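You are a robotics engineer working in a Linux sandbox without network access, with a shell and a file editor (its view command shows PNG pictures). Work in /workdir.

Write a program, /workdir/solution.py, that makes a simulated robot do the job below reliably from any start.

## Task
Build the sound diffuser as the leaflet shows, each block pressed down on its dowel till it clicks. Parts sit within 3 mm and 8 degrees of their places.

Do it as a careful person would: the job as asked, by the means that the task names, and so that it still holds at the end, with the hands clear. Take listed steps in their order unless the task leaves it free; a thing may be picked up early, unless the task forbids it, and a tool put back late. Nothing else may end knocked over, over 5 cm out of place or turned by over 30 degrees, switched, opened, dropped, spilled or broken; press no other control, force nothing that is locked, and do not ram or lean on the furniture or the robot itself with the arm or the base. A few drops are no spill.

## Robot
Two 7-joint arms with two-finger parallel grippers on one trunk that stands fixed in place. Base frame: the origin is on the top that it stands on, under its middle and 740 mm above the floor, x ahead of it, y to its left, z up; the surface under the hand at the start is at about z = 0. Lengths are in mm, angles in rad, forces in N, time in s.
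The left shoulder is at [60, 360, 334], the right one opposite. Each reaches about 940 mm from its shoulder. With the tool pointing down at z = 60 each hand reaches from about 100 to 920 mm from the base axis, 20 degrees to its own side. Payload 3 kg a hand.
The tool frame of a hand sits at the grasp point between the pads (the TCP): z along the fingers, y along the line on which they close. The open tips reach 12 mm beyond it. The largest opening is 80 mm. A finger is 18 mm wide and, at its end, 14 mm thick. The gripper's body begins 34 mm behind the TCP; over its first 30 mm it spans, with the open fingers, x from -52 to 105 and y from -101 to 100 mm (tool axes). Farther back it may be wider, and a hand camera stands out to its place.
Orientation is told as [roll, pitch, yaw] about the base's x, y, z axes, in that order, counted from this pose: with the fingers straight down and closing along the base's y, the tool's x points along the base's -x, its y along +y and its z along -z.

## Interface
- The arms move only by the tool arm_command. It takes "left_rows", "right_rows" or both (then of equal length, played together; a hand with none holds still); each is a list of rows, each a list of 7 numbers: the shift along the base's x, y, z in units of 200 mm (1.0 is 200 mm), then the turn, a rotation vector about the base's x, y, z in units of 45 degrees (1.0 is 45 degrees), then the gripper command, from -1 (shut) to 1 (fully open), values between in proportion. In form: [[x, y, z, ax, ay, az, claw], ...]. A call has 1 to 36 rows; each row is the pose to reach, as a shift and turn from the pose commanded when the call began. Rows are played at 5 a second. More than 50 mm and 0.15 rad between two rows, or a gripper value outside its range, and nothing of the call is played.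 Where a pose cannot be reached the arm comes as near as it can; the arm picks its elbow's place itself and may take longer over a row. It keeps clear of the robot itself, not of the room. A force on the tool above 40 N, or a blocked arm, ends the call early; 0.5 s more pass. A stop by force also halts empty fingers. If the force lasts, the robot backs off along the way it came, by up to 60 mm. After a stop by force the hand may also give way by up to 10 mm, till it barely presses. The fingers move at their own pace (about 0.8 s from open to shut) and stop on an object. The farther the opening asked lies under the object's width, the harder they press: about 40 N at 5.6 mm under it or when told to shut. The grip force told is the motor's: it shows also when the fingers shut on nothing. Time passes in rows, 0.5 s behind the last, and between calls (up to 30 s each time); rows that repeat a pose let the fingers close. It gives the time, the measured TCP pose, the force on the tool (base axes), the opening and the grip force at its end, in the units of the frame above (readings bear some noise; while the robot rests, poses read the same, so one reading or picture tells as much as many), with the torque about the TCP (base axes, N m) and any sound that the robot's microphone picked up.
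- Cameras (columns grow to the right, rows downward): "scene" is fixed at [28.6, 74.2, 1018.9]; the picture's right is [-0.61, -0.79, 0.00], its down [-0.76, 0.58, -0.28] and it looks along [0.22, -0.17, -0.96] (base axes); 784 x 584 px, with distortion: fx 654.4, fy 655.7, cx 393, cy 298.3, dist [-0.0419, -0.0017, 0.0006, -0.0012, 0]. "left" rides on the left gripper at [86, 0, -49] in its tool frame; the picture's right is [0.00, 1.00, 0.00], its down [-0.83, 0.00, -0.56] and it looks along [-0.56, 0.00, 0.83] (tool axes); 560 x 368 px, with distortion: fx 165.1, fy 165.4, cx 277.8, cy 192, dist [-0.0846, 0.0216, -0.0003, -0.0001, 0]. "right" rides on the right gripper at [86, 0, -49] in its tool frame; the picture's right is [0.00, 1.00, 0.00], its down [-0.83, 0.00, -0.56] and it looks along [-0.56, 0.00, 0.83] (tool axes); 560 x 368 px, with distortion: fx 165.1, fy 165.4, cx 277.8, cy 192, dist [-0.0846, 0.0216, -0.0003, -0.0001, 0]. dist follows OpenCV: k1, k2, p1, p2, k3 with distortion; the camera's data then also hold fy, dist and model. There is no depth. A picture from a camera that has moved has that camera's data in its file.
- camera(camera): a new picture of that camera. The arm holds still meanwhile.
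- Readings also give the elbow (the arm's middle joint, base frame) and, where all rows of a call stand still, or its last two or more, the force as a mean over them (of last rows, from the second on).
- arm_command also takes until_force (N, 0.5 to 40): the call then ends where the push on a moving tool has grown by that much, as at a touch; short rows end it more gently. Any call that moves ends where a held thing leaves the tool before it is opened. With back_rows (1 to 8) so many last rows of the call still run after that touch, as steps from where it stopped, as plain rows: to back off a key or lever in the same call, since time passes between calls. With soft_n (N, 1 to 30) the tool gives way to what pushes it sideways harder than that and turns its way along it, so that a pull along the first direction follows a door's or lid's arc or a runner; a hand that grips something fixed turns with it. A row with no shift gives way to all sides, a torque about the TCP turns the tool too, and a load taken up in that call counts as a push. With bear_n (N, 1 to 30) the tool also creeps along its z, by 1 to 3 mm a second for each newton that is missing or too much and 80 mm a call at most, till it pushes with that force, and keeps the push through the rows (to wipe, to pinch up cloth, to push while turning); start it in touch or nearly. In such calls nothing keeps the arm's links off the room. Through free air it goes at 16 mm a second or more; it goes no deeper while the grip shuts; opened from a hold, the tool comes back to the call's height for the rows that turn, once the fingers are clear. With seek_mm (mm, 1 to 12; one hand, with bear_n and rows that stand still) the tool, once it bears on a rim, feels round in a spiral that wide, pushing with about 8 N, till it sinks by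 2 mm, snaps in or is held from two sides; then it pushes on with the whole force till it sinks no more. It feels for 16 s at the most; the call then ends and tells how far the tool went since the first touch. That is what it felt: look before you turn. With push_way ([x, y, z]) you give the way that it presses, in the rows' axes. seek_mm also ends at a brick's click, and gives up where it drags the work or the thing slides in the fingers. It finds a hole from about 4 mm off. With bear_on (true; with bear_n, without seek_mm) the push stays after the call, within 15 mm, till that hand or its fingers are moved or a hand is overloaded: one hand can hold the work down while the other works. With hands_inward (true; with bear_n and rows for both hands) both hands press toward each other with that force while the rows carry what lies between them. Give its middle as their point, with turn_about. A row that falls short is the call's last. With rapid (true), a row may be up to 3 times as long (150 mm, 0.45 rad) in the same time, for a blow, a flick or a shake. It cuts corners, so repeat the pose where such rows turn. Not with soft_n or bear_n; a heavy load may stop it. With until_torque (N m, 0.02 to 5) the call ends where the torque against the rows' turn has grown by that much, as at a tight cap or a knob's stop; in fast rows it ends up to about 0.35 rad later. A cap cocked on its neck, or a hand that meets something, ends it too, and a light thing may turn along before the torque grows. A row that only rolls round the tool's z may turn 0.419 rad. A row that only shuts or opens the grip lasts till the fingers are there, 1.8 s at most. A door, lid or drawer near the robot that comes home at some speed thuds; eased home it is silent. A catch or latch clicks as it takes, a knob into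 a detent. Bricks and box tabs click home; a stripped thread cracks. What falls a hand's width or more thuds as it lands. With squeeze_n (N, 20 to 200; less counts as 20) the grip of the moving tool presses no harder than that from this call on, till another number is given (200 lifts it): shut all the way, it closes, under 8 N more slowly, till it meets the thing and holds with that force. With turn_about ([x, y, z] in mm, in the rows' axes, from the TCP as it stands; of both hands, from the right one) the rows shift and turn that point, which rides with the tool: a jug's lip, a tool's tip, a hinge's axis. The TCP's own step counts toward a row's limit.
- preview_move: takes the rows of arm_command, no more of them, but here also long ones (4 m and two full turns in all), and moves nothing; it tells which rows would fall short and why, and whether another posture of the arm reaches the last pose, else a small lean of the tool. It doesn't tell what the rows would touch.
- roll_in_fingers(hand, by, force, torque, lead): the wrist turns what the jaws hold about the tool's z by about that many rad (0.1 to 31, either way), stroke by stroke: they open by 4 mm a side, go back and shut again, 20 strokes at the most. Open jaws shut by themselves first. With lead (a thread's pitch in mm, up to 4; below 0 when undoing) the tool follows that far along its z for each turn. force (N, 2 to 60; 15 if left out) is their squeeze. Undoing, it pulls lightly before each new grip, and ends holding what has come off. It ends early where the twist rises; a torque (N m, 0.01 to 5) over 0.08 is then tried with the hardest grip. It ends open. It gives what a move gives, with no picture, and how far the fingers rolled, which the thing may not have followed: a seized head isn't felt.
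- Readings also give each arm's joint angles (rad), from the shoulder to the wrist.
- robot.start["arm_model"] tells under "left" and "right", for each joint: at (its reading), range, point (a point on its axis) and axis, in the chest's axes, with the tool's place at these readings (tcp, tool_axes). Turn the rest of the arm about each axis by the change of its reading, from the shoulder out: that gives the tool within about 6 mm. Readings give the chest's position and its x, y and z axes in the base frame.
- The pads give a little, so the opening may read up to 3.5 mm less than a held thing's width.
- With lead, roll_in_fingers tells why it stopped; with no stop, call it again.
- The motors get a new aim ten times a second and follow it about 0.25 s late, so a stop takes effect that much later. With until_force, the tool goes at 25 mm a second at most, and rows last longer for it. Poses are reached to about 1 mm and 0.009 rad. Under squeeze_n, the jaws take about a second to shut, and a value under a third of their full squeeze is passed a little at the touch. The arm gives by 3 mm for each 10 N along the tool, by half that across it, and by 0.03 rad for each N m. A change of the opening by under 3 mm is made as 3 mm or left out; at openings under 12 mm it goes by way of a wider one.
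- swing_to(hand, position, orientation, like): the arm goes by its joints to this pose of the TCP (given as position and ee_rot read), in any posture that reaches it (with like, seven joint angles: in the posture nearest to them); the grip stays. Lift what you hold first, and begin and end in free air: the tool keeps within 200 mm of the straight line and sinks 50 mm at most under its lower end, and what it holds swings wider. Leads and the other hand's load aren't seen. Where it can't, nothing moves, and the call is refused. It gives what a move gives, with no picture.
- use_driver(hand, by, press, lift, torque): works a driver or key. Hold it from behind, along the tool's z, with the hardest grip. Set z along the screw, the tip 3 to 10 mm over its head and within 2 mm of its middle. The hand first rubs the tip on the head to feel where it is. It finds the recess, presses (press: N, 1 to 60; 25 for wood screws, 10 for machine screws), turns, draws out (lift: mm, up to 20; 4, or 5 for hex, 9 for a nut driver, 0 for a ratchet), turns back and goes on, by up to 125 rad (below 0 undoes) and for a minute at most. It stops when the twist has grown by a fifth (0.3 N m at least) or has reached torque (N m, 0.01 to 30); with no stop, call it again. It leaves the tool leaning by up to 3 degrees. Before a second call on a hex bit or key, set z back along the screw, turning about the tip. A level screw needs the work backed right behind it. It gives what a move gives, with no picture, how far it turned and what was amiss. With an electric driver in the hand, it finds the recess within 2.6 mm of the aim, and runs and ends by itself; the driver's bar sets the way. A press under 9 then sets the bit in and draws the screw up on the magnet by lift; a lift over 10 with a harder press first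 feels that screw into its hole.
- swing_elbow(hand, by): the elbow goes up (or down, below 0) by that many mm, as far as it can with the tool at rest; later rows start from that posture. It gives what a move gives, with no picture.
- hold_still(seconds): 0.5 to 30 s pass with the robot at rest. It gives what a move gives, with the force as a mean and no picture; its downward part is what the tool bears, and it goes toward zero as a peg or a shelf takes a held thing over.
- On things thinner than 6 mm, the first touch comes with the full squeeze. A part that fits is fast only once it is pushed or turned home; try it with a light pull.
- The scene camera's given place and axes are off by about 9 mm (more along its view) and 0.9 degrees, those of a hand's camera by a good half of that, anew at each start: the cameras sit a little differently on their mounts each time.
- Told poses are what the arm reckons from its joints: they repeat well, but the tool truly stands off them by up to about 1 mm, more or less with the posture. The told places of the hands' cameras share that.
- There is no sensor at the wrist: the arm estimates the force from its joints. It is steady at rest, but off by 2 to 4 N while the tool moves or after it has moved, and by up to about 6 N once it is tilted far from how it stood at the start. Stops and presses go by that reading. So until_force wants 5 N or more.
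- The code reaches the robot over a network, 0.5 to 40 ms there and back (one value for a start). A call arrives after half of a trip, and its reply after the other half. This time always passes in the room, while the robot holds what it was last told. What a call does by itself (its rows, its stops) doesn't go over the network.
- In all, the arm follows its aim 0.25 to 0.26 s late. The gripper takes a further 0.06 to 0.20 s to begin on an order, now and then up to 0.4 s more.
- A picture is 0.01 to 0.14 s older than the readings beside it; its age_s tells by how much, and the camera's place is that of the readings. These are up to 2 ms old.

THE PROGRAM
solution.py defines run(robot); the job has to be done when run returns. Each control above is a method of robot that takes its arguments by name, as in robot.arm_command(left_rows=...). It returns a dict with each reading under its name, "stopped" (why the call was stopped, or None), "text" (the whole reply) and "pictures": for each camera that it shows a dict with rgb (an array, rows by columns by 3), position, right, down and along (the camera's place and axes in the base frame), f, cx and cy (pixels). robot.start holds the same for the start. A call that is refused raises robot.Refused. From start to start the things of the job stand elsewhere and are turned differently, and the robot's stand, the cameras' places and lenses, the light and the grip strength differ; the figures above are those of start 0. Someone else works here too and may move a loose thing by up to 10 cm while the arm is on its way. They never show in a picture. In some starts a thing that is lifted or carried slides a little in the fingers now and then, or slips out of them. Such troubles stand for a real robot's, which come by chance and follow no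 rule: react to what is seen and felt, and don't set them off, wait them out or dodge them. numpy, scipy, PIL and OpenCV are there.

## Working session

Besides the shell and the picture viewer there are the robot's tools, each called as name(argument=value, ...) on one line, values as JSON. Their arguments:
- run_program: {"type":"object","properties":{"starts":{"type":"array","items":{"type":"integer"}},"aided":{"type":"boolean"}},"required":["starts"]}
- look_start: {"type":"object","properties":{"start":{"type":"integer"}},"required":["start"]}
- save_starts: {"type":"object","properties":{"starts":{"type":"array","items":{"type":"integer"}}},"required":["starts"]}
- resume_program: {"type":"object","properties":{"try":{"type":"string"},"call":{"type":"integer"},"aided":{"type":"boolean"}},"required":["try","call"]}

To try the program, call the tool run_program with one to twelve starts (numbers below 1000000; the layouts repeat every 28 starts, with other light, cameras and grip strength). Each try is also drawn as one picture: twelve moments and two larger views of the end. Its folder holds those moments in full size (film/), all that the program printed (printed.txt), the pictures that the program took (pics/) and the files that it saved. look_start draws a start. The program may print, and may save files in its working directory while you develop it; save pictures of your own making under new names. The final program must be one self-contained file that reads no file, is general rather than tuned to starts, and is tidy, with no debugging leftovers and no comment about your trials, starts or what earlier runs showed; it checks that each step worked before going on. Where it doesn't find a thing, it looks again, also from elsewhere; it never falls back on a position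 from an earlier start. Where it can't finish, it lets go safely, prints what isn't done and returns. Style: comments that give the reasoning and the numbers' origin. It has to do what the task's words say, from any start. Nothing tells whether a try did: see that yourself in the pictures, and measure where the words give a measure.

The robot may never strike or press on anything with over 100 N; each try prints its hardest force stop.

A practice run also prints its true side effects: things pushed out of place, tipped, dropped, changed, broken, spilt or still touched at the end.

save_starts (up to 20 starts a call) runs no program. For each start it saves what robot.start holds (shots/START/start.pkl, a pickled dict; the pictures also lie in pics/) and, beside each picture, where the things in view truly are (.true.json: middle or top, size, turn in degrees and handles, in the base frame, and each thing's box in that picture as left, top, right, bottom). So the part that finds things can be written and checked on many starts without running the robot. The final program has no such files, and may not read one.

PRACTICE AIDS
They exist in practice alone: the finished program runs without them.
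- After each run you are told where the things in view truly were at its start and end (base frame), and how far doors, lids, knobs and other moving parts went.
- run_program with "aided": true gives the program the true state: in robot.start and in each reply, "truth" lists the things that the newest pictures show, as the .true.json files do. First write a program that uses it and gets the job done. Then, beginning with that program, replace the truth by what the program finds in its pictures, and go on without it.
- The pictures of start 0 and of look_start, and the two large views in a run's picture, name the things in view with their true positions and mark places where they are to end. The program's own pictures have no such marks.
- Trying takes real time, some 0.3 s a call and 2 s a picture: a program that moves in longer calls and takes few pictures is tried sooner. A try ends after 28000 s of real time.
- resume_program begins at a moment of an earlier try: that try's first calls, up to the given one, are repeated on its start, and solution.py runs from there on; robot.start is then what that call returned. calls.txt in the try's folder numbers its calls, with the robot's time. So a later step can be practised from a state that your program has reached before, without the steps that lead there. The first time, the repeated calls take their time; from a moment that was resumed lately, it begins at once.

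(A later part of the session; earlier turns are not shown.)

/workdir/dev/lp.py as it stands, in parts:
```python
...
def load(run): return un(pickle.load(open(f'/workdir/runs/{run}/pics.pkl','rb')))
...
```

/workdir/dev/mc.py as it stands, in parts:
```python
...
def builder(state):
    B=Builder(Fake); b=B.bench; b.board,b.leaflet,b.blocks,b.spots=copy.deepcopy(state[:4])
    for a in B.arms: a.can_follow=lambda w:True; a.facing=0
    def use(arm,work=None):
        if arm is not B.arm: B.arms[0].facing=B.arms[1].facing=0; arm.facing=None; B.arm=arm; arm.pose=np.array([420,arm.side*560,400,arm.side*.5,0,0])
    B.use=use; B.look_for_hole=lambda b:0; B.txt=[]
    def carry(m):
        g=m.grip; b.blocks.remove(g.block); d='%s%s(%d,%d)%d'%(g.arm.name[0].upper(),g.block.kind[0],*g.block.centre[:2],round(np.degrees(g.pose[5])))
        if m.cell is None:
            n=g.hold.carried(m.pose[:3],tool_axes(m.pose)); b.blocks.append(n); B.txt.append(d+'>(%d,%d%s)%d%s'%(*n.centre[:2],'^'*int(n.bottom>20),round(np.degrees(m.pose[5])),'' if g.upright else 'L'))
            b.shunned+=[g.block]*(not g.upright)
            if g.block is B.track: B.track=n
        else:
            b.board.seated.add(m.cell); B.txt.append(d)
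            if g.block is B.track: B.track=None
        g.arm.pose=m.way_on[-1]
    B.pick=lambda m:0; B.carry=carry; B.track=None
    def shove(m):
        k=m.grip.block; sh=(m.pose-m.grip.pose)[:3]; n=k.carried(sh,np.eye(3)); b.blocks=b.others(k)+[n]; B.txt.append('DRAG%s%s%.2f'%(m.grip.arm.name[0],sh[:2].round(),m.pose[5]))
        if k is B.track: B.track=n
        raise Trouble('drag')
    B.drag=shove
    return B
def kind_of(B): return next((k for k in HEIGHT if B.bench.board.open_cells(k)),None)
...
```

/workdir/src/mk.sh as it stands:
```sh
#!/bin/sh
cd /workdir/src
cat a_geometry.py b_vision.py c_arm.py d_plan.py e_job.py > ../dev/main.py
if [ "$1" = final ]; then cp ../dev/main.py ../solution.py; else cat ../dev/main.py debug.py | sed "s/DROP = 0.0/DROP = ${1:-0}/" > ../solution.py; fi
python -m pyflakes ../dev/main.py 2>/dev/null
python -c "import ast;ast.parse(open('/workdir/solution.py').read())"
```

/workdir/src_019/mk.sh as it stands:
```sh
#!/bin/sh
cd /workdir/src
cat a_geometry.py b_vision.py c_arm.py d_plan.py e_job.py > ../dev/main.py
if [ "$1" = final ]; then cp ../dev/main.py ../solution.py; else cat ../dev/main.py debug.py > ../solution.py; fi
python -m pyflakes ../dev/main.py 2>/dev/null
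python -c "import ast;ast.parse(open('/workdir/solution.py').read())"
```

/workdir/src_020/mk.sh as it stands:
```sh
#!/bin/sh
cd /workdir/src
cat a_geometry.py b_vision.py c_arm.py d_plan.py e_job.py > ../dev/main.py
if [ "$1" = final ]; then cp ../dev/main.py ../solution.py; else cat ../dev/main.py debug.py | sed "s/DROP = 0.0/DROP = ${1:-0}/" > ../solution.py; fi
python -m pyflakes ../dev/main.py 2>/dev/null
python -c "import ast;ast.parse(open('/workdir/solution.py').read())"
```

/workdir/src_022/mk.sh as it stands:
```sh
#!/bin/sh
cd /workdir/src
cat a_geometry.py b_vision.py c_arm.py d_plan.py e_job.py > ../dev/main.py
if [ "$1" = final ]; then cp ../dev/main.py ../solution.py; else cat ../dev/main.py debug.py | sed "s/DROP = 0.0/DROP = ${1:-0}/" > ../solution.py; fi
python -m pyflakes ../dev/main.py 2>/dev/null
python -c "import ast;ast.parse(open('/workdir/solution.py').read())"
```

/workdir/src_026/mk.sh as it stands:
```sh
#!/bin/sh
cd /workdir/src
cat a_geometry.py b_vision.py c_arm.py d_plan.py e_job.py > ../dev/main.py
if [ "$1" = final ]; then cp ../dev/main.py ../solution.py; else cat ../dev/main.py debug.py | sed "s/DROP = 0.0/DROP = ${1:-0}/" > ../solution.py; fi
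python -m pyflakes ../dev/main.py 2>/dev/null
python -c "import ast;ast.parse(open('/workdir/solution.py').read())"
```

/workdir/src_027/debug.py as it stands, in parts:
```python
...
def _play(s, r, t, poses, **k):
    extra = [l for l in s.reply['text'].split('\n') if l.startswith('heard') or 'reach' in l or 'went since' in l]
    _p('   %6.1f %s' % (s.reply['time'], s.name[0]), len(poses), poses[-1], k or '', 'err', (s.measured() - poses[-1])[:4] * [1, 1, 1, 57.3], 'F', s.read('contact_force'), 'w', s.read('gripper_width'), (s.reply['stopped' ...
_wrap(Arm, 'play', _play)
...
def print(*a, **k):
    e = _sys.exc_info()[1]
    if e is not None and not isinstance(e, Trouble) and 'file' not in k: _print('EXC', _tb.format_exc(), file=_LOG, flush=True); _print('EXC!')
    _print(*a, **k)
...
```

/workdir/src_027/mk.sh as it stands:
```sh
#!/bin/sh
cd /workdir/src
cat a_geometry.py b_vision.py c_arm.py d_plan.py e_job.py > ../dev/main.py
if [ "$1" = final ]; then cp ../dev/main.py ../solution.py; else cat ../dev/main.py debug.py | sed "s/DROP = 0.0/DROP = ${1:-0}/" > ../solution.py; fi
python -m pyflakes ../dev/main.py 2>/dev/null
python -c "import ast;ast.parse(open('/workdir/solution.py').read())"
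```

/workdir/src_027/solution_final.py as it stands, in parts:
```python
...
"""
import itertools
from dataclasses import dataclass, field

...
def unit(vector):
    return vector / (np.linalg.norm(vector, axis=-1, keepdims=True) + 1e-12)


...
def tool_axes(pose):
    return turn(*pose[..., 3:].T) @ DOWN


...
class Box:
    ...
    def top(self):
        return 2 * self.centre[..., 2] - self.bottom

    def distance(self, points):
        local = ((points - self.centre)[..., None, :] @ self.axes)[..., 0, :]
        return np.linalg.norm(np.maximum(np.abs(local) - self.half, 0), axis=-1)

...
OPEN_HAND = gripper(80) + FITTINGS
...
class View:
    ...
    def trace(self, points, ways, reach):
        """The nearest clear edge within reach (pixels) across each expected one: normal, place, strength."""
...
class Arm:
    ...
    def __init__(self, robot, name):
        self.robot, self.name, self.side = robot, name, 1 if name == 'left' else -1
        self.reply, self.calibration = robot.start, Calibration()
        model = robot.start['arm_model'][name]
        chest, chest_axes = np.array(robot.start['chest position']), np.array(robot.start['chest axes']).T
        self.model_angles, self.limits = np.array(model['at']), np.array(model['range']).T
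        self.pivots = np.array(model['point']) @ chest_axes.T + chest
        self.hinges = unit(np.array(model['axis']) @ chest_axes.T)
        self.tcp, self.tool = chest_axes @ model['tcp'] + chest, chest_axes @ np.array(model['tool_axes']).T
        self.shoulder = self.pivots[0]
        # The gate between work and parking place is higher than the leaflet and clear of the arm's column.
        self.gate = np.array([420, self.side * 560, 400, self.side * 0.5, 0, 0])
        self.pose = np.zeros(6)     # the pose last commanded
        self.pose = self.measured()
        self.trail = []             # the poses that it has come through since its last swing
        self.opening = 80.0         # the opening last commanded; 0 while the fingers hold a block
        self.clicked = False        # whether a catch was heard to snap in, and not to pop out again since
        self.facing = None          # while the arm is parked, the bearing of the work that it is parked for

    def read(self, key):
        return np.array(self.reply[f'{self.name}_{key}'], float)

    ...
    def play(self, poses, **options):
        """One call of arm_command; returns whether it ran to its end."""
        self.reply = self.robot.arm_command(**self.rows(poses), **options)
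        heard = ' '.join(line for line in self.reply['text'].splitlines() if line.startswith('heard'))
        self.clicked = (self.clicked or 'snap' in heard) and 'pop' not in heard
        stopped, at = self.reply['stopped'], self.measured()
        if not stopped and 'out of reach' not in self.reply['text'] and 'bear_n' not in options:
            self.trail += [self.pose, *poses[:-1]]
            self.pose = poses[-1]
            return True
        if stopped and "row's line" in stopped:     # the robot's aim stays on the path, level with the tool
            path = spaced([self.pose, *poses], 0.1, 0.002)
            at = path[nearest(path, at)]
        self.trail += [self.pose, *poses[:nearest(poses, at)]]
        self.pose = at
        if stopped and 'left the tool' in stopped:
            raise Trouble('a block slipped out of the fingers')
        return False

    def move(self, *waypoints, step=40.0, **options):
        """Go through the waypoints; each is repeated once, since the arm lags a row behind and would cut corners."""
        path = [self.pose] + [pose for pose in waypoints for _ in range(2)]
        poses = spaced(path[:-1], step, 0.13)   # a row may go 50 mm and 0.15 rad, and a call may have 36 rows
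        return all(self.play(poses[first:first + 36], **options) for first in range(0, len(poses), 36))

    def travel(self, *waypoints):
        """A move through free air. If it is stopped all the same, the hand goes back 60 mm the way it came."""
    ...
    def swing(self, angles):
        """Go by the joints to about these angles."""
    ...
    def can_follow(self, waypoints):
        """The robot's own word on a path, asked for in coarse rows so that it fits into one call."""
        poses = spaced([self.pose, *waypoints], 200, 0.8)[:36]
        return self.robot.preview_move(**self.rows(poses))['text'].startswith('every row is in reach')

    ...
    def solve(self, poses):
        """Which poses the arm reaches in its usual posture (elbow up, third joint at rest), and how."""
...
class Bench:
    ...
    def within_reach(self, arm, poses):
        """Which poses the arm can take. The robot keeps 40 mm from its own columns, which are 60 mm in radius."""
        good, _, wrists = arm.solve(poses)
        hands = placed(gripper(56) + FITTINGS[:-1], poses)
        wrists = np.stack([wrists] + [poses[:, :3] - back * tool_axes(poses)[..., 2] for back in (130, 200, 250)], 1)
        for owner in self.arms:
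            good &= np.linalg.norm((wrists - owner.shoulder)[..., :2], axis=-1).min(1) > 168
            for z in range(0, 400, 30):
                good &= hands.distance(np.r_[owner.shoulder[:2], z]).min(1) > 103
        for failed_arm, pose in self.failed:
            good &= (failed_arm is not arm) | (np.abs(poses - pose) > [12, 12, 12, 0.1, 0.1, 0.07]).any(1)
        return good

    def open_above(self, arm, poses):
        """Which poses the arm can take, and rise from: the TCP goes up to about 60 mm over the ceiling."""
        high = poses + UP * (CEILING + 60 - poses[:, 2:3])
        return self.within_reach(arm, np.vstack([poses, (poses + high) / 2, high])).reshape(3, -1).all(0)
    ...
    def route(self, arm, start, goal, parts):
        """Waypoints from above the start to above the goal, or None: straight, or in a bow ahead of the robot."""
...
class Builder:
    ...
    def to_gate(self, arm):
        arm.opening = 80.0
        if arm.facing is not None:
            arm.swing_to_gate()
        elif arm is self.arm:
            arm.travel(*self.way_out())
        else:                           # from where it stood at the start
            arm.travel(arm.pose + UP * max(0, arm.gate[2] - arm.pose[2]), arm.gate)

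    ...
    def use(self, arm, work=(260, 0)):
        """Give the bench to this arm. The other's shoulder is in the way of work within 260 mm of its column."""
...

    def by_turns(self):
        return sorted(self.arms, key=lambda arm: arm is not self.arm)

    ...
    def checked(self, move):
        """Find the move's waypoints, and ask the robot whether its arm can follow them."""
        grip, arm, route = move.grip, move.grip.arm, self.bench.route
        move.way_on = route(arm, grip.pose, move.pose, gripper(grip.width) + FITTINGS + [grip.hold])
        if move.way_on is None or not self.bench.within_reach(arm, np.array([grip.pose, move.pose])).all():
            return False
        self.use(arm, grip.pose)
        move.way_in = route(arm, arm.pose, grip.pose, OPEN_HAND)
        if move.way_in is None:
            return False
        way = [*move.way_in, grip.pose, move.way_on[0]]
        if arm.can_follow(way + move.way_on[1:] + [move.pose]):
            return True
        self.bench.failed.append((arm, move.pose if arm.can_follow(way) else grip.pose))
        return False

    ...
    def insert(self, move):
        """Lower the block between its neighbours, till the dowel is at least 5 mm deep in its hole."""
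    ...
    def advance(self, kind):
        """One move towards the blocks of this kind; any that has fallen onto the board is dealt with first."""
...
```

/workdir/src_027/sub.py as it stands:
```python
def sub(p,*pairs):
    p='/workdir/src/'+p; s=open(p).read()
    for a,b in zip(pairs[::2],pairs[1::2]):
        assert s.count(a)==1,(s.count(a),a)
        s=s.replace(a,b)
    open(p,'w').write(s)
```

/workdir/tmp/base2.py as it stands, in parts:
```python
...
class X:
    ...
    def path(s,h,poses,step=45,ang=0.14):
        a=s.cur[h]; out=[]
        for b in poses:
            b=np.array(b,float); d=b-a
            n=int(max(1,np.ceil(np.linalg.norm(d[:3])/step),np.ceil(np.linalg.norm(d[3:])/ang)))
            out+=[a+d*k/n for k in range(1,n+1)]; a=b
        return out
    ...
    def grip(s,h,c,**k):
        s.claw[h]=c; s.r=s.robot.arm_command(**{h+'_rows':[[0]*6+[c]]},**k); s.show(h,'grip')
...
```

```bash
cd /workdir/src; cat sub.py; mkdir -p /tmp/old; cp ../src_027/solution_final.py /tmp/old/main.py; python - <<'E'
from sub import sub
sub('d_plan.py', """                good &= hands.distance(np.r_[owner.shoulder[:2], z]).min(1) > 103
""", """                good &= hands.distance(np.r_[owner.shoulder[:2], z]).min(1) > 103
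        # The robot steers the forearm round the mast by the elbow, which has no hold on the wrist where the hand is
        # in line with the forearm: from about 20 degrees of lean towards the shoulder. There the wrist, which lies
        # 200 mm up the tool and 88 mm nearer the shoulder, needs room for the forearm's bulge of some 130 mm.
        homeward, lean = unit(arm.shoulder[:2] - poses[:, :2]), -tool_axes(poses)[:, :2, 2]
        near = np.linalg.norm(poses[:, :2] + 200 * lean + 88 * homeward, axis=1) < 165
        good &= ~near | ((lean * homeward).sum(1) < np.sin(np.radians(20)))
""")
sub('c_arm.py', """        self.pose = np.zeros(6)     # the pose last commanded
""", """        # At the hub, high over the bench's middle, the upper arm stands upright.
        self.hub = np.array([330, -self.side * 110, 360, -self.side, 0, 0])
        self.pose = np.zeros(6)     # the pose last commanded
""", """        heard = ' '.join(line for line in self.reply['text'].splitlines() if line.startswith('heard'))
""", """        lines = self.reply['text'].splitlines()
        for line in lines:
            if 'leant' in line:
                print(line)
        heard = ' '.join(line for line in lines if line.startswith('heard'))
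""")
sub('e_job.py', """    def by_turns(self):
""", """    def untwist(self):
        \"\"\"Keep the elbow on top. The robot lets the first and third joints drift against each other, till it hangs
        out towards the mast. At the hub the two are in line, so a swing can set them right while the hand stays put.
        \"\"\"
        arm = self.arm
        first, _, third = arm.read('joint angles')[:3]
        # With the first joint 0.5 rad ahead of the third, the elbow leans away from the mast as the arm reaches across.
        way = abs(first - third - 0.5) > 0.6 and self.bench.route(arm, arm.pose, arm.hub, OPEN_HAND)
        if way and arm.can_follow(way):
            arm.travel(*way)
            with contextlib.suppress(self.robot.Refused):   # the robot's own check of each path still stands
                arm.swing(arm.solve(arm.hub[None])[1][0] + [-0.28, 0, 0.28, 0, 0, 0, 0])

    def by_turns(self):
""", """        arm.opening = 80.0
        for pose in poses:
""", """        arm.opening = 80.0
        self.untwist()
        for pose in poses:
""", """        self.use(arm, grip.pose)
        move.way_in""", """        self.use(arm, grip.pose)
        self.untwist()
        move.way_in""")
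sub('a_geometry.py', "import itertools\n", "import contextlib\nimport itertools\n")
sub('debug.py', """s.read('gripper_width'), (s.reply""", """s.read('gripper_width'), 'q', s.read('joint angles')[[0, 1, 2, 4, 5]], (s.reply""", "'reach' in l or", "'reach' in l or 'leant' in l or")
E
./mk.sh final; cd ../dev; cat > q5.py <<'E'
import os,sys
if sys.argv[1]=='old': sys.path.insert(0,'/tmp/old')
from mc import *
for s in range(28):
    B=builder(pickle.load(open(f'../data/bench/{s}.pkl','rb'))); B.untwist=lambda:0
    try:
        while kind_of(B) and len(B.txt)<40: B.advance(kind_of(B))
    except Trouble as e: print('STUCK',e)
    print(s,len(B.txt),*[t for t in B.txt if '>' in t],flush=True)
E
sed -i 's/B.use=use; B.look_for_hole/B.use=use; B.untwist=lambda:0; B.look_for_hole/' mc.py
time (python q5.py old > /tmp/a.txt & python q5.py new > /tmp/b.txt; wait); diff /tmp/a.txt /tmp/b.txt; wc -l /tmp/b.txt
```

```text
def sub(p,*pairs):
    p='/workdir/src/'+p; s=open(p).read()
    for a,b in zip(pairs[::2],pairs[1::2]):
        assert s.count(a)==1,(s.count(a),a)
        s=s.replace(a,b)
    open(p,'w').write(s)
Still running in the background as job /tmp/bash_jobs.1000/e26c95a8f1ad (pid 11578).
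```

```bash
wc -l /tmp/a.txt /tmp/b.txt; diff /tmp/a.txt /tmp/b.txt | cut -c1-330
```

```text
  19 /tmp/a.txt
  18 /tmp/b.txt
  37 total
10c10
< 8 22 Lr(284,-326)0>(488,172)0 Lp(209,-326)-15>(512,268)-15 Rh(216,190)55>(128,160)-35 Lr(284,-401)0>(512,268)0
---
> 8 23 Lr(284,-326)0>(488,172)0 Lp(209,-326)-15>(512,268)-15 Rh(216,190)15>(116,148)15L Rh(116,148)-30>(452,-404)60 Lr(284,-401)0>(512,268)0
12c12
< 10 24 Rh(194,190)0>(464,124)0L Lr(285,-325)0>(464,232)0 Lp(210,-325)-15>(92,-164)-15 Lh(464,124)0>(80,-164)0L Lh(80,-164)-30>(548,292)60 Lr(285,-400)0>(548,184)0
---
> 10 24 Rh(194,190)0>(464,124)0L Lr(285,-325)0>(464,232)0 Lp(210,-325)-15>(92,-164)-15 Lh(464,124)0>(80,-164)0L Rh(80,-164)-30>(68,-164)60 Lr(285,-400)0>(548,184)0
19d18
< 17 23 Lr(284,-325)0>(464,184)0 Lp(209,-325)-15>(464,292)-15 Lh(117,136)-30>(548,316)-30L Rh(548,316)-30>(212,148)60 Lr(284,-401)0>(464,292)0
```

```bash
cd /workdir; ./src/mk.sh; tail -3 solution.py; ls -la mk.sh 2>/dev/null
```

```text
    _lb = Builder.list_blocks
    def _lb2(s, v): s.bench.board.seated = set(RESUME); _lb(s, v)
    Builder.list_blocks = _lb2
```

run_program(starts=[66,69,42,43])

```text
start 66: the program ran to its end; ended at 1255 s after 731 calls; force stops 0; side effects: none; picture: runs/032_start66/film.png
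truly, at the start (base frame, mm): diffuser backboard middle [274.0, -59.0, 17.0], turned -91.0 degrees; pale wooden block middle [126.0, 229.0, 13.0], turned -7.0 degrees; pale wooden block middle [210.0, -250.0, 17.0], turned -87.0 degrees; pale wooden block middle [125.0, 95.0, 13.0], turned -67.0 degrees; pale wooden block middle [210.0, -325.0, 17.0], turned -88.0 degrees; honey wooden block middle [210.0, -400.0, 29.0], turned -89.0 degrees; honey wooden block middle [195.0, 191.0, 23.0], turned -79.0 degrees; honey wooden block middle [285.0, -250.0, 29.0], turned -86.0 degrees; honey wooden block middle [285.0, 270.0, 29.0], turned -92.0 degrees; honey wooden block middle [285.0, 195.0, 29.0], turned -92.0 degrees; red wooden block middle [285.0, -325.0, 42.0], turned -86.0 degrees; red wooden block middle [285.0, 120.0, 42.0], turned -93.0 degrees; red wooden block middle [285.0, -400.0, 42.0], turned -89.0 degrees; red wooden block middle [360.0, -250.0, 42.0], turned -88.0 degrees; dark wooden block middle [360.0, 270.0, 54.0], turned -94.0 degrees; dark wooden block middle [360.0, -325.0, 54.0], turned -87.0 degrees
truly, at the end (base frame, mm): diffuser backboard middle [273.0, -59.0, 17.0], turned -91.0 degrees; pale wooden block middle [339.0, -61.0, 33.0], turned -1.0 degrees; pale wooden block middle [298.0, -138.0, 33.0], turned -92.0 degrees; pale wooden block middle [222.0, -58.0, 33.0], turned -91.0 degrees; pale wooden block middle [263.0, 19.0, 33.0], turned -2.0 degrees; honey wooden block middle [300.0, -60.0, 45.0], turned -91.0 degrees; honey wooden block middle [221.0, -97.0, 45.0], turned -1.0 degrees; honey wooden block middle [337.0, -139.0, 45.0], turned -91.0 degrees; honey wooden block middle [341.0, 17.0, 45.0], turned -1.0 degrees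; honey wooden block middle [223.0, -19.0, 45.0], turned -91.0 degrees; red wooden block middle [262.0, -20.0, 58.0], turned -1.0 degrees; red wooden block middle [302.0, 18.0, 58.0], turned -92.0 degrees; red wooden block middle [259.0, -137.0, 58.0], turned -1.0 degrees; red wooden block middle [338.0, -100.0, 58.0], turned -91.0 degrees; dark wooden block middle [220.0, -136.0, 70.0], turned -91.0 degrees; dark wooden block middle [261.0, -59.0, 70.0], turned -91.0 degrees
Done: every block has clicked onto its dowel.

start 69: the program ran to its end; ended at 1233 s after 715 calls; force stops 0; side effects: none; picture: runs/032_start69/film.png
truly, at the start (base frame, mm): diffuser backboard middle [258.0, 27.0, 17.0], turned -90.0 degrees; pale wooden block middle [228.0, 359.0, 17.0], turned -90.0 degrees; pale wooden block middle [210.0, -150.0, 17.0], turned -87.0 degrees; pale wooden block middle [214.0, 271.0, 17.0], turned 67.0 degrees; pale wooden block middle [210.0, -225.0, 17.0], turned -88.0 degrees; honey wooden block middle [210.0, -300.0, 29.0], turned -89.0 degrees; honey wooden block middle [285.0, -150.0, 29.0], turned -86.0 degrees; honey wooden block middle [285.0, 370.0, 29.0], turned -92.0 degrees; honey wooden block middle [285.0, 295.0, 29.0], turned -92.0 degrees; red wooden block middle [285.0, -225.0, 42.0], turned -86.0 degrees; red wooden block middle [285.0, 220.0, 42.0], turned -93.0 degrees; red wooden block middle [285.0, -300.0, 42.0], turned -89.0 degrees; red wooden block middle [360.0, -150.0, 42.0], turned -88.0 degrees; dark wooden block middle [360.0, 370.0, 54.0], turned -94.0 degrees; dark wooden block middle [360.0, -225.0, 54.0], turned -87.0 degrees; dark wooden block middle [360.0, 295.0, 54.0], turned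 -90.0 degrees
truly, at the end (base frame, mm): diffuser backboard middle [256.0, 27.0, 17.0], turned -89.0 degrees; pale wooden block middle [205.0, 26.0, 33.0], turned -180.0 degrees; pale wooden block middle [284.0, -51.0, 33.0], turned -89.0 degrees; pale wooden block middle [244.0, 105.0, 33.0], turned 1.0 degrees; pale wooden block middle [322.0, 27.0, 33.0], turned -90.0 degrees; honey wooden block middle [323.0, -51.0, 45.0], turned -89.0 degrees; honey wooden block middle [206.0, -13.0, 45.0], turned 90.0 degrees; honey wooden block middle [283.0, 27.0, 45.0], turned -89.0 degrees; honey wooden block middle [322.0, 105.0, 45.0], turned -90.0 degrees; honey wooden block middle [205.0, 65.0, 45.0], turned -89.0 degrees; red wooden block middle [245.0, -51.0, 58.0], turned -89.0 degrees; red wooden block middle [283.0, 105.0, 58.0], turned -90.0 degrees; red wooden block middle [244.0, 66.0, 58.0], turned -89.0 degrees; red wooden block middle [323.0, -12.0, 58.0], turned -89.0 degrees; dark wooden block middle [244.0, 27.0, 70.0], turned -89.0 degrees; dark wooden block middle [284.0, -12.0, 70.0], turned -89.0 degrees
a red block is no longer where it was; looking again
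Done: every block has clicked onto its dowel.

start 42: the program ran to its end; ended at 1450 s after 875 calls; force stops 1, the hardest at 40 N; side effects: none; picture: runs/032_start42/film.png
truly, at the start (base frame, mm): diffuser backboard middle [251.0, -60.0, 17.0], turned -93.0 degrees; pale wooden block middle [216.0, 136.0, 17.0], turned 141.0 degrees; pale wooden block middle [210.0, -250.0, 17.0], turned -87.0 degrees; pale wooden block middle [210.0, -325.0, 17.0], turned -88.0 degrees; honey wooden block middle [210.0, -400.0, 29.0], turned -89.0 degrees; honey wooden block middle [197.0, 205.0, 23.0], turned -3.0 degrees; honey wooden block middle [285.0, -250.0, 29.0], turned -86.0 degrees; honey wooden block middle [285.0, 270.0, 29.0], turned -92.0 degrees; honey wooden block middle [285.0, 195.0, 29.0], turned -92.0 degrees; red wooden block middle [285.0, -325.0, 42.0], turned -86.0 degrees; red wooden block middle [285.0, 120.0, 42.0], turned -93.0 degrees; red wooden block middle [285.0, -400.0, 42.0], turned -89.0 degrees; red wooden block middle [360.0, -250.0, 42.0], turned -88.0 degrees; dark wooden block middle [360.0, 270.0, 54.0], turned -94.0 degrees; dark wooden block middle [360.0, -325.0, 54.0], turned -87.0 degrees; dark wooden block middle [360.0, 195.0, 54.0], turned -90.0 degrees
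truly, at the end (base frame, mm): diffuser backboard middle [250.0, -60.0, 17.0], turned -92.0 degrees; pale wooden block middle [240.0, 18.0, 33.0], turned 178.0 degrees; pale wooden block middle [274.0, -139.0, 33.0], turned -92.0 degrees; pale wooden block middle [199.0, -59.0, 33.0], turned 178.0 degrees; pale wooden block middle [315.0, -62.0, 33.0], turned -2.0 degrees; honey wooden block middle [276.0, -61.0, 45.0], turned -92.0 degrees; honey wooden block middle [313.0, -140.0, 45.0], turned 178.0 degrees; honey wooden block middle [197.0, -98.0, 45.0], turned -92.0 degrees; honey wooden block middle [318.0, 16.0, 45.0], turned -2.0 degrees; honey wooden block middle [200.0, -20.0, 45.0], turned -92.0 degrees; red wooden block middle [239.0, -21.0, 58.0], turned -2.0 degrees; red wooden block middle [279.0, 17.0, 58.0], turned -92.0 degrees; red wooden block middle [235.0, -138.0, 58.0], turned -2.0 degrees; red wooden block middle [314.0, -101.0, 58.0], turned -92.0 degrees; dark wooden block middle [201.0, 19.0, 70.0], turned -91.0 degrees; dark wooden block middle [275.0, -100.0, 70.0], turned -92.0 degrees
EXC!
it found no way there; nothing moved; looking again
a block slipped out of the fingers; looking again
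a honey block is no longer where it was; looking again
a block slipped out of the fingers; looking again
Done: every block has clicked onto its dowel.

start 43: the program ran to its end; ended at 1709 s after 974 calls; force stops 0; side effects: none; picture: runs/032_start43/film.png
truly, at the start (base frame, mm): diffuser backboard middle [274.0, -65.0, 17.0], turned -90.0 degrees; pale wooden block middle [216.0, 213.0, 17.0], turned -73.0 degrees; pale wooden block middle [210.0, -250.0, 17.0], turned -87.0 degrees; pale wooden block middle [131.0, 167.0, 13.0], turned -171.0 degrees; pale wooden block middle [210.0, -325.0, 17.0], turned -88.0 degrees; honey wooden block middle [210.0, -400.0, 29.0], turned -89.0 degrees; honey wooden block middle [107.0, 85.0, 19.0], turned -127.0 degrees; honey wooden block middle [285.0, -250.0, 29.0], turned -86.0 degrees; honey wooden block middle [269.0, 268.0, 29.0], turned -80.0 degrees; honey wooden block middle [285.0, 195.0, 29.0], turned -80.0 degrees; red wooden block middle [285.0, -325.0, 42.0], turned -86.0 degrees; red wooden block middle [301.0, 122.0, 42.0], turned -81.0 degrees; red wooden block middle [285.0, -400.0, 42.0], turned -89.0 degrees; red wooden block middle [360.0, -250.0, 42.0], turned -88.0 degrees; dark wooden block middle [343.0, 284.0, 54.0], turned -82.0 degrees; dark wooden block middle [360.0, -325.0, 54.0], turned -87.0 degrees
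truly, at the end (base frame, mm): diffuser backboard middle [274.0, -61.0, 17.0], turned -88.0 degrees; pale wooden block middle [259.0, 17.0, 33.0], turned -178.0 degrees; pale wooden block middle [303.0, -138.0, 33.0], turned -88.0 degrees; pale wooden block middle [223.0, -62.0, 33.0], turned -178.0 degrees; pale wooden block middle [340.0, -59.0, 33.0], turned 2.0 degrees; honey wooden block middle [301.0, -60.0, 45.0], turned -89.0 degrees; honey wooden block middle [224.0, -101.0, 45.0], turned 92.0 degrees; honey wooden block middle [342.0, -137.0, 45.0], turned -89.0 degrees; honey wooden block middle [337.0, 19.0, 45.0], turned 2.0 degrees; honey wooden block middle [222.0, -23.0, 45.0], turned -88.0 degrees; red wooden block middle [264.0, -139.0, 58.0], turned -178.0 degrees; red wooden block middle [261.0, -22.0, 58.0], turned -88.0 degrees; red wooden block middle [298.0, 18.0, 58.0], turned -88.0 degrees; red wooden block middle [341.0, -98.0, 58.0], turned -88.0 degrees; dark wooden block middle [262.0, -61.0, 70.0], turned -88.0 degrees; dark wooden block middle [302.0, -99.0, 70.0], turned -88.0 degrees
a honey block is no longer where it was; looking again
a block slipped out of the fingers; looking again
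a block slipped out of the fingers; looking again
a red block had to be dragged into the open; looking again
a block slipped out of the fingers; looking again
Done: every block has clicked onto its dowel.
```

```bash
cd /workdir; diff /tmp/a.txt /tmp/b.txt | cut -c1-300; grep -c STUCK /tmp/a.txt /tmp/b.txt; for r in runs/032_*; do echo $r leant $(grep -c leant $r/trace.txt) blocked $(grep -c blocked $r/trace.txt) swings $(grep -c "swing" $r/trace.txt) previews $(grep -c PREVIEW $r/trace.txt); done; n=$(grep -n "^EXC" runs/032_start42/trace.txt | head -1 | cut -d: -f1); sed -n "$((n-7)),$((n+28))p" runs/032_start42/trace.txt | cut -c1-230; grep -h "force" runs/032_start42/trace.txt | grep -v "until_force" | cut -c1-250 | head
```

```text
10c10
< 8 22 Lr(284,-326)0>(488,172)0 Lp(209,-326)-15>(512,268)-15 Rh(216,190)55>(128,160)-35 Lr(284,-401)0>(512,268)0
---
> 8 23 Lr(284,-326)0>(488,172)0 Lp(209,-326)-15>(512,268)-15 Rh(216,190)15>(116,148)15L Rh(116,148)-30>(452,-404)60 Lr(284,-401)0>(512,268)0
12c12
< 10 24 Rh(194,190)0>(464,124)0L Lr(285,-325)0>(464,232)0 Lp(210,-325)-15>(92,-164)-15 Lh(464,124)0>(80,-164)0L Lh(80,-164)-30>(548,292)60 Lr(285,-400)0>(548,184)0
---
> 10 24 Rh(194,190)0>(464,124)0L Lr(285,-325)0>(464,232)0 Lp(210,-325)-15>(92,-164)-15 Lh(464,124)0>(80,-164)0L Rh(80,-164)-30>(68,-164)60 Lr(285,-400)0>(548,184)0
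19c19
< 17 23 Lr(284,-325)0>(464,184)0 Lp(209,-325)-15>(464,292)-15 Lh(117,136)-30>(548,316)-30L Rh(548,316)-30>(212,148)60 Lr(284,-401)0>(464,292)0
---
> 17 23 Lr(284,-325)0>(464,184)0 Lp(209,-325)-15>(464,292)-15 Lh(117,136)-30>(548,316)-30L Rh(548,316)-30>(68,-188)60 Lr(284,-401)0>(464,292)0
21c21
< 19 25 Rp(119,213)-30>(511,-332)-30 Rh(285,320)0>(512,268)0 Rp(209,320)-15>(512,-332)-15 Lr(284,-275)0>(464,-332)0 Rh(92,141)0>(271,-96^)0L Rh(271,-96)50>(548,364)-40 Lr(284,-350)0>(464,268)0
---
> 19 25 Rp(119,213)-15>(464,268)-15 Rh(285,320)0>(512,268)0 Rp(209,320)-15>(512,-332)-15 Lr(284,-275)0>(464,-332)0 Rh(92,141)0>(271,-96^)0L Rh(271,-96)50>(548,364)-40 Lr(284,-350)0>(464,268)0
/tmp/a.txt:1
/tmp/b.txt:1
runs/032_start42 leant 0 blocked 0 swings 49 previews 4
runs/032_start43 leant 0 blocked 0 swings 50 previews 3
runs/032_start66 leant 0 blocked 0 swings 36 previews 2
runs/032_start69 leant 0 blocked 0 swings 36 previews 5
    466.8 r 1 [ 92.24 172.26  61.9    2.62   0.    -0.  ]  err [-0.04 -0.26 -0.5   0.11] F [0.5 0.2 1.5] w 37.4 q [ 0.9   0.54  0.56 -0.58  0.5 ]  
    470.2 r 16 [ 92.24 172.26  23.3    2.62   0.    -0.  ] {'until_force': 10} err [-0.24  0.14  8.6   0.11] F [-1.5  0.1  2.9] w 37.4 q [ 0.95  0.61  0.5  -0.64  0.46] row 15 (right): the force on the tool changed by as much as w
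    471.2 r 1 [ 92.24 172.23  31.89   2.62   0.    -0.  ]  err [-0.24  0.17 -0.09  0.1 ] F [-1.4 -0.1  2.5] w 54.4 q [ 0.95  0.61  0.5  -0.64  0.46]  
    472.9 r 6 [ 92.24 172.23  47.89   2.62   0.    -0.  ]  err [-0.14 -0.43  0.01  0.1 ] F [0.1 0.2 2.5] w 54.4 q [ 0.92  0.57  0.53 -0.61  0.48]  
    474.1 r 3 [ 92.24 172.23 147.03   2.62   0.    -0.  ]  err [ 0.36 -0.33 -0.83  0.1 ] F [ 2.  -0.7 -0.1] w 54.4 q [ 0.75  0.34  0.74 -0.37  0.65]  
   pic 59 put_down
  follow honey [ 92.56 171.99  18.88] d [ 0.86 -0.18 -0.73] score 0.83 sure 1.0 
EXC Traceback (most recent call last):
  File "solution.py", line 1347, in park
    arm.swing(parked)
    ~~~~~~~~~^^^^^^^^
  File "solution.py", line 1871, in g
    t = _tm.process_time(); r = f(self, *a, **k); after(self, r, _tm.process_time() - t, *a, **k); return r
                                ~^^^^^^^^^^^^^^^
  File "solution.py", line 890, in swing
    self.reply = self.robot.swing_to(hand=self.name, position=tcp[0].tolist(), orientation=orientation.tolist(),
                 ~~~~~~~~~~~~~~~~~~~^^^^^^^^^^^^^^^^^^^^^^^^^^^^^^^^^^^^^^^^^^^^^^^^^^^^^^^^^^^^^^^^^^^^^^^^^^^^
                                     like=angles.tolist())
                                     ^^^^^^^^^^^^^^^^^^^^^
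           ~~~~~~~~~~~~^^
Refused: it found no way there; nothing moved

During handling of the above exception, another exception occurred:

Traceback (most recent call last):
  File "solution.py", line 1817, in build
    self.advance(kind)
    ~~~~~~~~~~~~^^^^^^
  File "solution.py", line 1787, in advance
    for move in filter(self.checked, itertools.islice(moves, 150)):
                ~~~~~~^^^^^^^^^^^^^^^^^^^^^^^^^^^^^^^^^^^^^^^^^^^^
  File "solution.py", line 1548, in checked
    200.5 r 4 [199.8 -56.9  45.5   3.1  -0.   -0. ] {'bear_n': 5, 'push_way': [0, 0, -1]} err [-0.7  -0.6   0.3   0.06] F [ 1.8  2.4 -4.7] w 37.4 q [ 0.66  0.2   0.32 -0.59  0.1 ] row 4 (right): the force on the tool passed its limit at 40 N (the rea
```

```bash
cd /workdir/dev; cat > ik4.py <<'E'
from ik1 import *
for run in sys.argv[1:]:
    R=[]
    for l in open(f'../runs/{run}/trace.txt'):
        if m:=re.match(r'\s+([\d.]+) ([lr]) \d+ \[([^]]*)\].* q \[([^]]*)\]',l): R.append((float(m[1]),m[2]=='l',*map(float,m[3].split()),*map(float,m[4].split())))
    R=np.array(R); cross=(R[:,3]*(2*R[:,1]-1)<0)
    print(run,len(R),'j3 range',R[:,10].min(),R[:,10].max(),'cross',R[cross,10].min(),R[cross,10].max(),'j5',np.abs(R[:,11]).max(),'j6',R[:,12].min())
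    last=-99
    for r in R[(R[:,10]>1.4)|(cross&(R[:,10]<-.2))|(R[:,12]<0.1)]:
        if r[0]-last>25: print('   ',r.round(2)); last=r[0]
E
python ik4.py $(ls ../runs | grep ^032)
```

```text
032_start42 474 j3 range -0.86 1.24 cross -0.21 1.24 j5 1.23 j6 0.1
    [257.1    0.   233.2   19.5  147.18  -0.03  -0.    -0.     1.36  -0.03  -0.21  -0.01   0.49]
032_start43 516 j3 range -0.59 2.38 cross -0.06 1.41 j5 1.74 j6 -0.01
    [248.8    0.   223.91 -63.22  40.15   1.58   0.    -0.     0.81   0.19   0.16  -0.34   0.08]
    [ 336.9     1.    104.38 -163.35   54.8    -2.09    0.     -0.26    0.98    0.49    0.42   -0.2     0.08]
    [ 677.6     1.    224.55 -102.23   95.97   -1.54   -0.     -0.25    1.05    0.27    0.2     0.29    0.08]
    [1313.1     0.    224.    147.25   61.8     1.57    0.     -0.26    0.89    0.47    0.29   -0.32    0.05]
    [1346.5     0.    260.   -283.49  201.45    1.57    0.      1.05   -1.46    0.35    2.32   -0.71    1.64]
    [1691.2     1.    330.   -110.    360.     -1.      0.      0.     -0.49   -0.37    1.41    0.4     1.2 ]
032_start66 435 j3 range -0.44 0.89 cross 0.09 0.89 j5 1.37 j6 0.02
    [195.1    0.   222.48 -57.27  46.68   3.12  -0.    -0.     0.83   0.2    0.16  -0.34   0.09]
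    [248.     0.   124.76 219.98  24.8    1.45   0.    -0.26   1.3    0.63   0.09  -0.46   0.06]
    [274.4    0.   339.01 -69.42  63.48   1.55   0.    -0.26   0.56   0.25   0.36   1.21   0.07]
032_start69 403 j3 range -0.52 2.3 cross 0.17 1.4 j5 0.92 j6 0.19
    [ 547.1     0.    134.26 -165.16  176.45    1.05    0.      1.05   -0.41   -0.29    1.58    0.25    1.6 ]
```

```bash
cd /workdir; grep STUCK -A1 /tmp/b.txt | cut -c1-200; n=$(grep -n "^EXC" runs/032_start42/trace.txt | head -1 | cut -d: -f1); sed -n "$((n-22)),$((n-8))p;$((n+28)),$((n+100))p" runs/032_start42/trace.txt | grep "swing \|MOVE\|PREVIEW\|STOCK\|Refused\|TROUBLE\|in park\|in use\|in checked" | cut -c1-230; echo; grep -h "^   swing" runs/02[0-6]_*/trace.txt runs/032_*/trace.txt | grep " 1.3 " | sed -E 's/.*swing (\w+) \[([^]]*)\].*/\2/' | awk '{print $1, $2, $3}' | sort -n | uniq -c | awk '{printf "%s:(%s %s %s) ", $1,$2,$3,$4}'; echo; grep -n "refused\|swing_to" runs/027_start68/calls.txt | head -40 | tr '\n' ';'
```

```text
STUCK no dark block can be taken
2 18 Rr(285,220)0>(464,304)0
  File "solution.py", line 1548, in checked
  File "solution.py", line 1361, in use
  File "solution.py", line 1349, in park
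Refused: it found no way there; nothing moved
   swing right [ 0.77 -0.04  0.28  2.04 -0.    1.14  0.05] [ 0.72 -0.04  0.33  2.04  0.    1.14  0.05] None
STOCK [0, 0, 0, 0] 4 1s d(360,-325,53)0.75/2.8 d(360,194,53)0.68/4.0 d(360,269,53)0.66/2.7 d(360,119,53)0.66/6.1 d(360,-400,53)0.63/1.7 r(359,-250,42)0.78/4.7 r(285,119,41)0.77/8.2 r(284,-401,41)0.67/1.3 h(285,194,29)0.82/4.7 h(28
   swing left [-1.81  0.4   0.24  1.46  0.    1.3   0.  ] [-1.77  0.4   0.18  1.46  0.02  1.3  -0.01] None
   PREVIEW right [[169.75, 136.59, 276.56, 1.57, 0.0, 0.18], [107.32, 163.36, 149.89, 2.62, 0.0, -0.52], [107.32, 163.36, 32.28, 2.62, 0.0, -0.52], [107.32, 163.36, 166.51, 2.62, 0.0, -0.52], [199.49, 124.0, 176.45, 3.14, 0.0, 1.0
MOVE right honey [ 93.05 171.55  19.77] [112.52 160.37  32.28   2.62   0.    -0.52] 54.0 -> None [ 409.74 -165.16   47.45    2.09    0.      1.05] cost 7.5 cpu 96

1:(-2.27 0.4 0.7) 2:(-2.26 0.4 0.69) 1:(-2.25 0.4 0.67) 2:(-2.25 0.4 0.68) 4:(-2.24 0.4 0.67) 3:(-2.23 0.4 0.66) 9:(-2.22 0.4 0.65) 5:(-2.2 0.4 0.63) 1:(-2.19 0.4 0.62) 2:(-2.18 0.4 0.61) 1:(-2.17 0.4 0.6) 1:(-2.16 0.4 0.58) 4:(-2.16 0.4 0.59) 4:(-2.15 0.4 0.58) 1:(-2.14 0.4 0.56) 3:(-2.14 0.4 0.57) 6:(-2.13 0.4 0.56) 1:(-2.11 0.4 0.53) 4:(-2.11 0.4 0.54) 1:(-2.1 -0.4 0.53) 3:(-2.1 0.4 0.53) 3:(-2.09 0.4 0.52) 143:(-2.08 0.4 0.51) 1:(-2.04 0.4 0.46) 2:(-2.04 0.4 0.47) 1:(-2.03 -0.4 0.46) 1:(-2.03 0.4 0.45) 1:(-2.03 0.4 0.46) 1:(-2.02 0.4 0.44) 1:(-2.02 0.4 0.45) 2:(-2.01 0.4 0.44) 2:(-1.98 0.4 0.41) 1:(-1.97 0.4 0.39) 2:(-1.97 0.4 0.4) 2:(-1.96 0.4 0.39) 1:(-1.95 0.4 0.37) 4:(-1.95 0.4 0.38) 1:(-1.94 0.4 0.37) 6:(-1.93 0.4 0.36) 3:(-1.92 0.4 0.35) 2:(-1.91 0.4 0.34) 1:(-1.9 0.4 0.32) 3:(-1.9 0.4 0.33) 3:(-1.89 0.4 0.32) 2:(-1.87 0.4 0.29) 6:(-1.86 0.4 0.29) 4:(-1.85 0.4 0.28) 2:(-1.84 0.4 0.27) 2:(-1.83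 0.4 0.26) 3:(-1.82 0.4 0.25) 1:(-1.81 -0.4 0.24) 5:(-1.81 0.4 0.24) 1:(-1.8 0.4 0.23) 7:(-1.79 0.4 0.22) 1:(-1.78 0.4 0.21) 4:(-1.77 0.4 0.2) 5:(-1.76 0.4 0.18) 25:(-1.76 0.4 0.19) 1:(-1.75 0.4 0.17) 1:(-1.75 0.4 0.18) 10:(-1.74 0.4 0.17) 2:(-1.73 0.4 0.16) 6:(-1.72 0.4 0.15) 5:(-1.71 0.4 0.14) 1:(-1.7 0.4 0.13) 4:(-1.69 0.4 0.12) 1:(-1.68 0.4 0.1) 3:(-1.68 0.4 0.11) 2:(-1.67 0.4 0.1) 1:(-1.66 0.4 0.08) 3:(-1.66 0.4 0.09) 2:(-1.65 0.4 0.08) 1:(-1.64 0.4 0.07) 1:(-1.63 -0.4 0.06) 7:(-1.63 0.4 0.06) 1:(-1.62 0.4 0.05) 1:(-1.61 0.4 0.03) 2:(-1.61 0.4 0.04) 6:(-1.59 0.4 0.02) 1:(-1.58 -0.4 0.01) 1:(-1.58 0.4 0.01) 3:(-1.57 0.4 -0.) 1:(-1.57 0.4 0.) 3:(-1.56 0.4 -0.01) 4:(-1.55 0.4 -0.02) 1:(-1.54 0.4 -0.03) 1:(-1.52 0.4 -0.05) 1:(-1.51 0.4 -0.06) 1:(-1.5 0.4 -0.07) 3:(-1.49 0.4 -0.08) 1:(-1.48 0.4 -0.09) 1:(-1.47 0.4 -0.1) 3:(-1.46 0.4 -0.11) 3:(-1.45 0.4 -0.12) 2:(-1.44 0.4 -0.13) 1:(-1.43 0.4 -0.14) 1:(-1.4 0.4 -0.17) 1:(-1.39 0.4 -0.18) 3:(-1.37 0.4 -0.2) 3:(-1.24 0.4 -0.33) 1:(-1.24 0.4 -0.34) 1:(-1.23 0.4 -0.34) 2:(-1.22 0.4 -0.35) 1:(-1.21 0.4 -0.36) 1:(-1.16 0.4 -0.41) 1:(-1.1 0.4 -0.47) 1:(-1.07 -0.4 -0.5) 3:(-1.04 0.4 -0.53) 1:(-0.99 0.4 -0.58) 1:(-0.9 0.4 -0.67) 1:(-0.83 0.4 -0.74) 1:(-0.38 -0.4 -1.19) 1:(-0.37 -0.4 -1.2) 1:(-0.28 -0.4 -1.29) 1:(-0.27 -0.4 -1.3) 1:(-0.27 -0.4 -1.31) 1:(-0.26 -0.4 -1.31) 1:(-0.2 -0.4 -1.37) 30:(-0.18 -0.4 -1.39) 3:(-0.18 -0.4 -1.4) 1:(-0.17 -0.4 -1.4) 1:(-0.16 -0.4 -1.41) 2:(-0.13 -0.4 -1.44) 1:(-0.06 -0.4 -1.51) 2:(-0.05 -0.4 -1.52) 1:(-0.02 -0.4 -1.55) 1:(-0. -0.4 -1.57) 1:(0.03 -0.4 -1.6) 1:(0.05 -0.4 -1.62) 1:(0.06 -0.4 -1.63) 2:(0.07 -0.4 -1.64) 1:(0.12 -0.4 -1.69) 1:(0.13 -0.4 -1.7) 32:(0.15 -0.4 -1.72) 2:(0.15 -0.4 -1.73) 3:(0.16 -0.4 -1.73) 3:(0.17 -0.4 -1.74) 2:(0.18 -0.4 -1.75) 1:(0.19 -0.4 -1.76) 1:(0.2 -0.4 -1.77) 1:(0.22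 -0.4 -1.79) 2:(0.23 -0.4 -1.8) 1:(0.23 -0.4 -1.81) 2:(0.26 -0.4 -1.83) 1:(0.28 -0.4 -1.85) 3:(0.29 -0.4 -1.86) 2:(0.3 -0.4 -1.87) 1:(0.31 -0.4 -1.88) 1:(0.35 -0.4 -1.92) 5:(0.36 -0.4 -1.93) 1:(0.36 -0.4 -1.94) 1:(0.37 -0.4 -1.94) 7:(0.38 -0.4 -1.95) 12:(0.39 -0.4 -1.96) 3:(0.39 -0.4 -1.97) 3:(0.4 -0.4 -1.97) 1:(0.42 -0.4 -1.99) 3:(0.43 -0.4 -2.) 24:(0.45 -0.4 -2.02) 2:(0.45 -0.4 -2.03) 8:(0.46 -0.4 -2.03) 5:(0.47 -0.4 -2.04) 1:(0.48 -0.4 -2.05) 2:(0.49 -0.4 -2.06) 1:(0.53 -0.4 -2.11) 5:(0.54 -0.4 -2.11) 2:(0.55 -0.4 -2.12) 1:(0.56 -0.4 -2.13) 2:(0.58 -0.4 -2.15) 1:(0.59 -0.4 -2.16) 2:(0.62 -0.4 -2.19) 1:(0.62 -0.4 -2.2) 36:(0.63 -0.4 -2.2) 1:(0.63 -0.4 -2.21) 4:(0.65 -0.4 -2.22) 2:(0.68 -0.4 -2.25) 4:(0.7 -0.4 -2.27) 1:(0.71 -0.4 -2.28) 2:(0.73 -0.4 -2.3) 3:(0.74 -0.4 -2.31) 4:(0.75 -0.4 -2.32) 1:(0.75 -0.4 -2.33) 1:(0.76 -0.4 -2.33) 1:(0.76 -0.4 -2.34) 2:(0.77 -0.4 -2.34) 1:(0.78 -0.4 -2.35) 2:(0.79 -0.4 -2.36) 3:(0.82 -0.4 -2.39) 2:(0.83 -0.4 -2.4) 2:(0.84 -0.4 -2.41) 3:(0.84 -0.4 -2.42) 1:(0.85 -0.4 -2.42) 2:(0.86 -0.4 -2.43) 
2:2 8.1 s swing_to;27:27 49.3 s swing_to;28:28 52.5 s swing_to;50:50 109.9 s swing_to;77:77 212.9 s swing_to;78:78 217.1 s swing_to;103:103 296.7 s swing_to;129:129 369.3 s swing_to;130:130 372.4 s swing_to;170:170 438.1 s swing_to;197:197 524.2 s swing_to;198:198 527.1 s swing_to;265:265 663.6 s swing_to;266:266 666.4 s swing_to;292:292 727.6 s swing_to;293:293 731.5 s swing_to;362:362 867.9 s swing_to;363:363 871.7 s swing_to;388:388 918.5 s swing_to;389:389 921.5 s swing_to;423:423 973.8 s swing_to;523:523 1125.8 s swing_to;524:524 1130.2 s swing_to;626:626 1291.8 s swing_to;627:627 1294.3 s swing_to;686:686 1382.5 s swing_to;
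```

```bash
cd /workdir; ls; ls src; wc -l src/*; cat src/mk.sh
```

```text
data
dev
pics
runs
shots
solution.py
src
src_019
src_020
src_022
src_026
src_027
start0
tmp
a_geometry.py
b_vision.py
c_arm.py
d_plan.py
debug.py
e_job.py
mk.sh
sub.py
   200 src/a_geometry.py
   589 src/b_vision.py
   163 src/c_arm.py
   338 src/d_plan.py
   124 src/debug.py
   570 src/e_job.py
     6 src/mk.sh
     6 src/sub.py
  1996 total
#!/bin/sh
cd /workdir/src
cat a_geometry.py b_vision.py c_arm.py d_plan.py e_job.py > ../dev/main.py
if [ "$1" = final ]; then cp ../dev/main.py ../solution.py; else cat ../dev/main.py debug.py | sed "s/DROP = 0.0/DROP = ${1:-0}/" > ../solution.py; fi
python -m pyflakes ../dev/main.py 2>/dev/null
python -c "import ast;ast.parse(open('/workdir/solution.py').read())"
```

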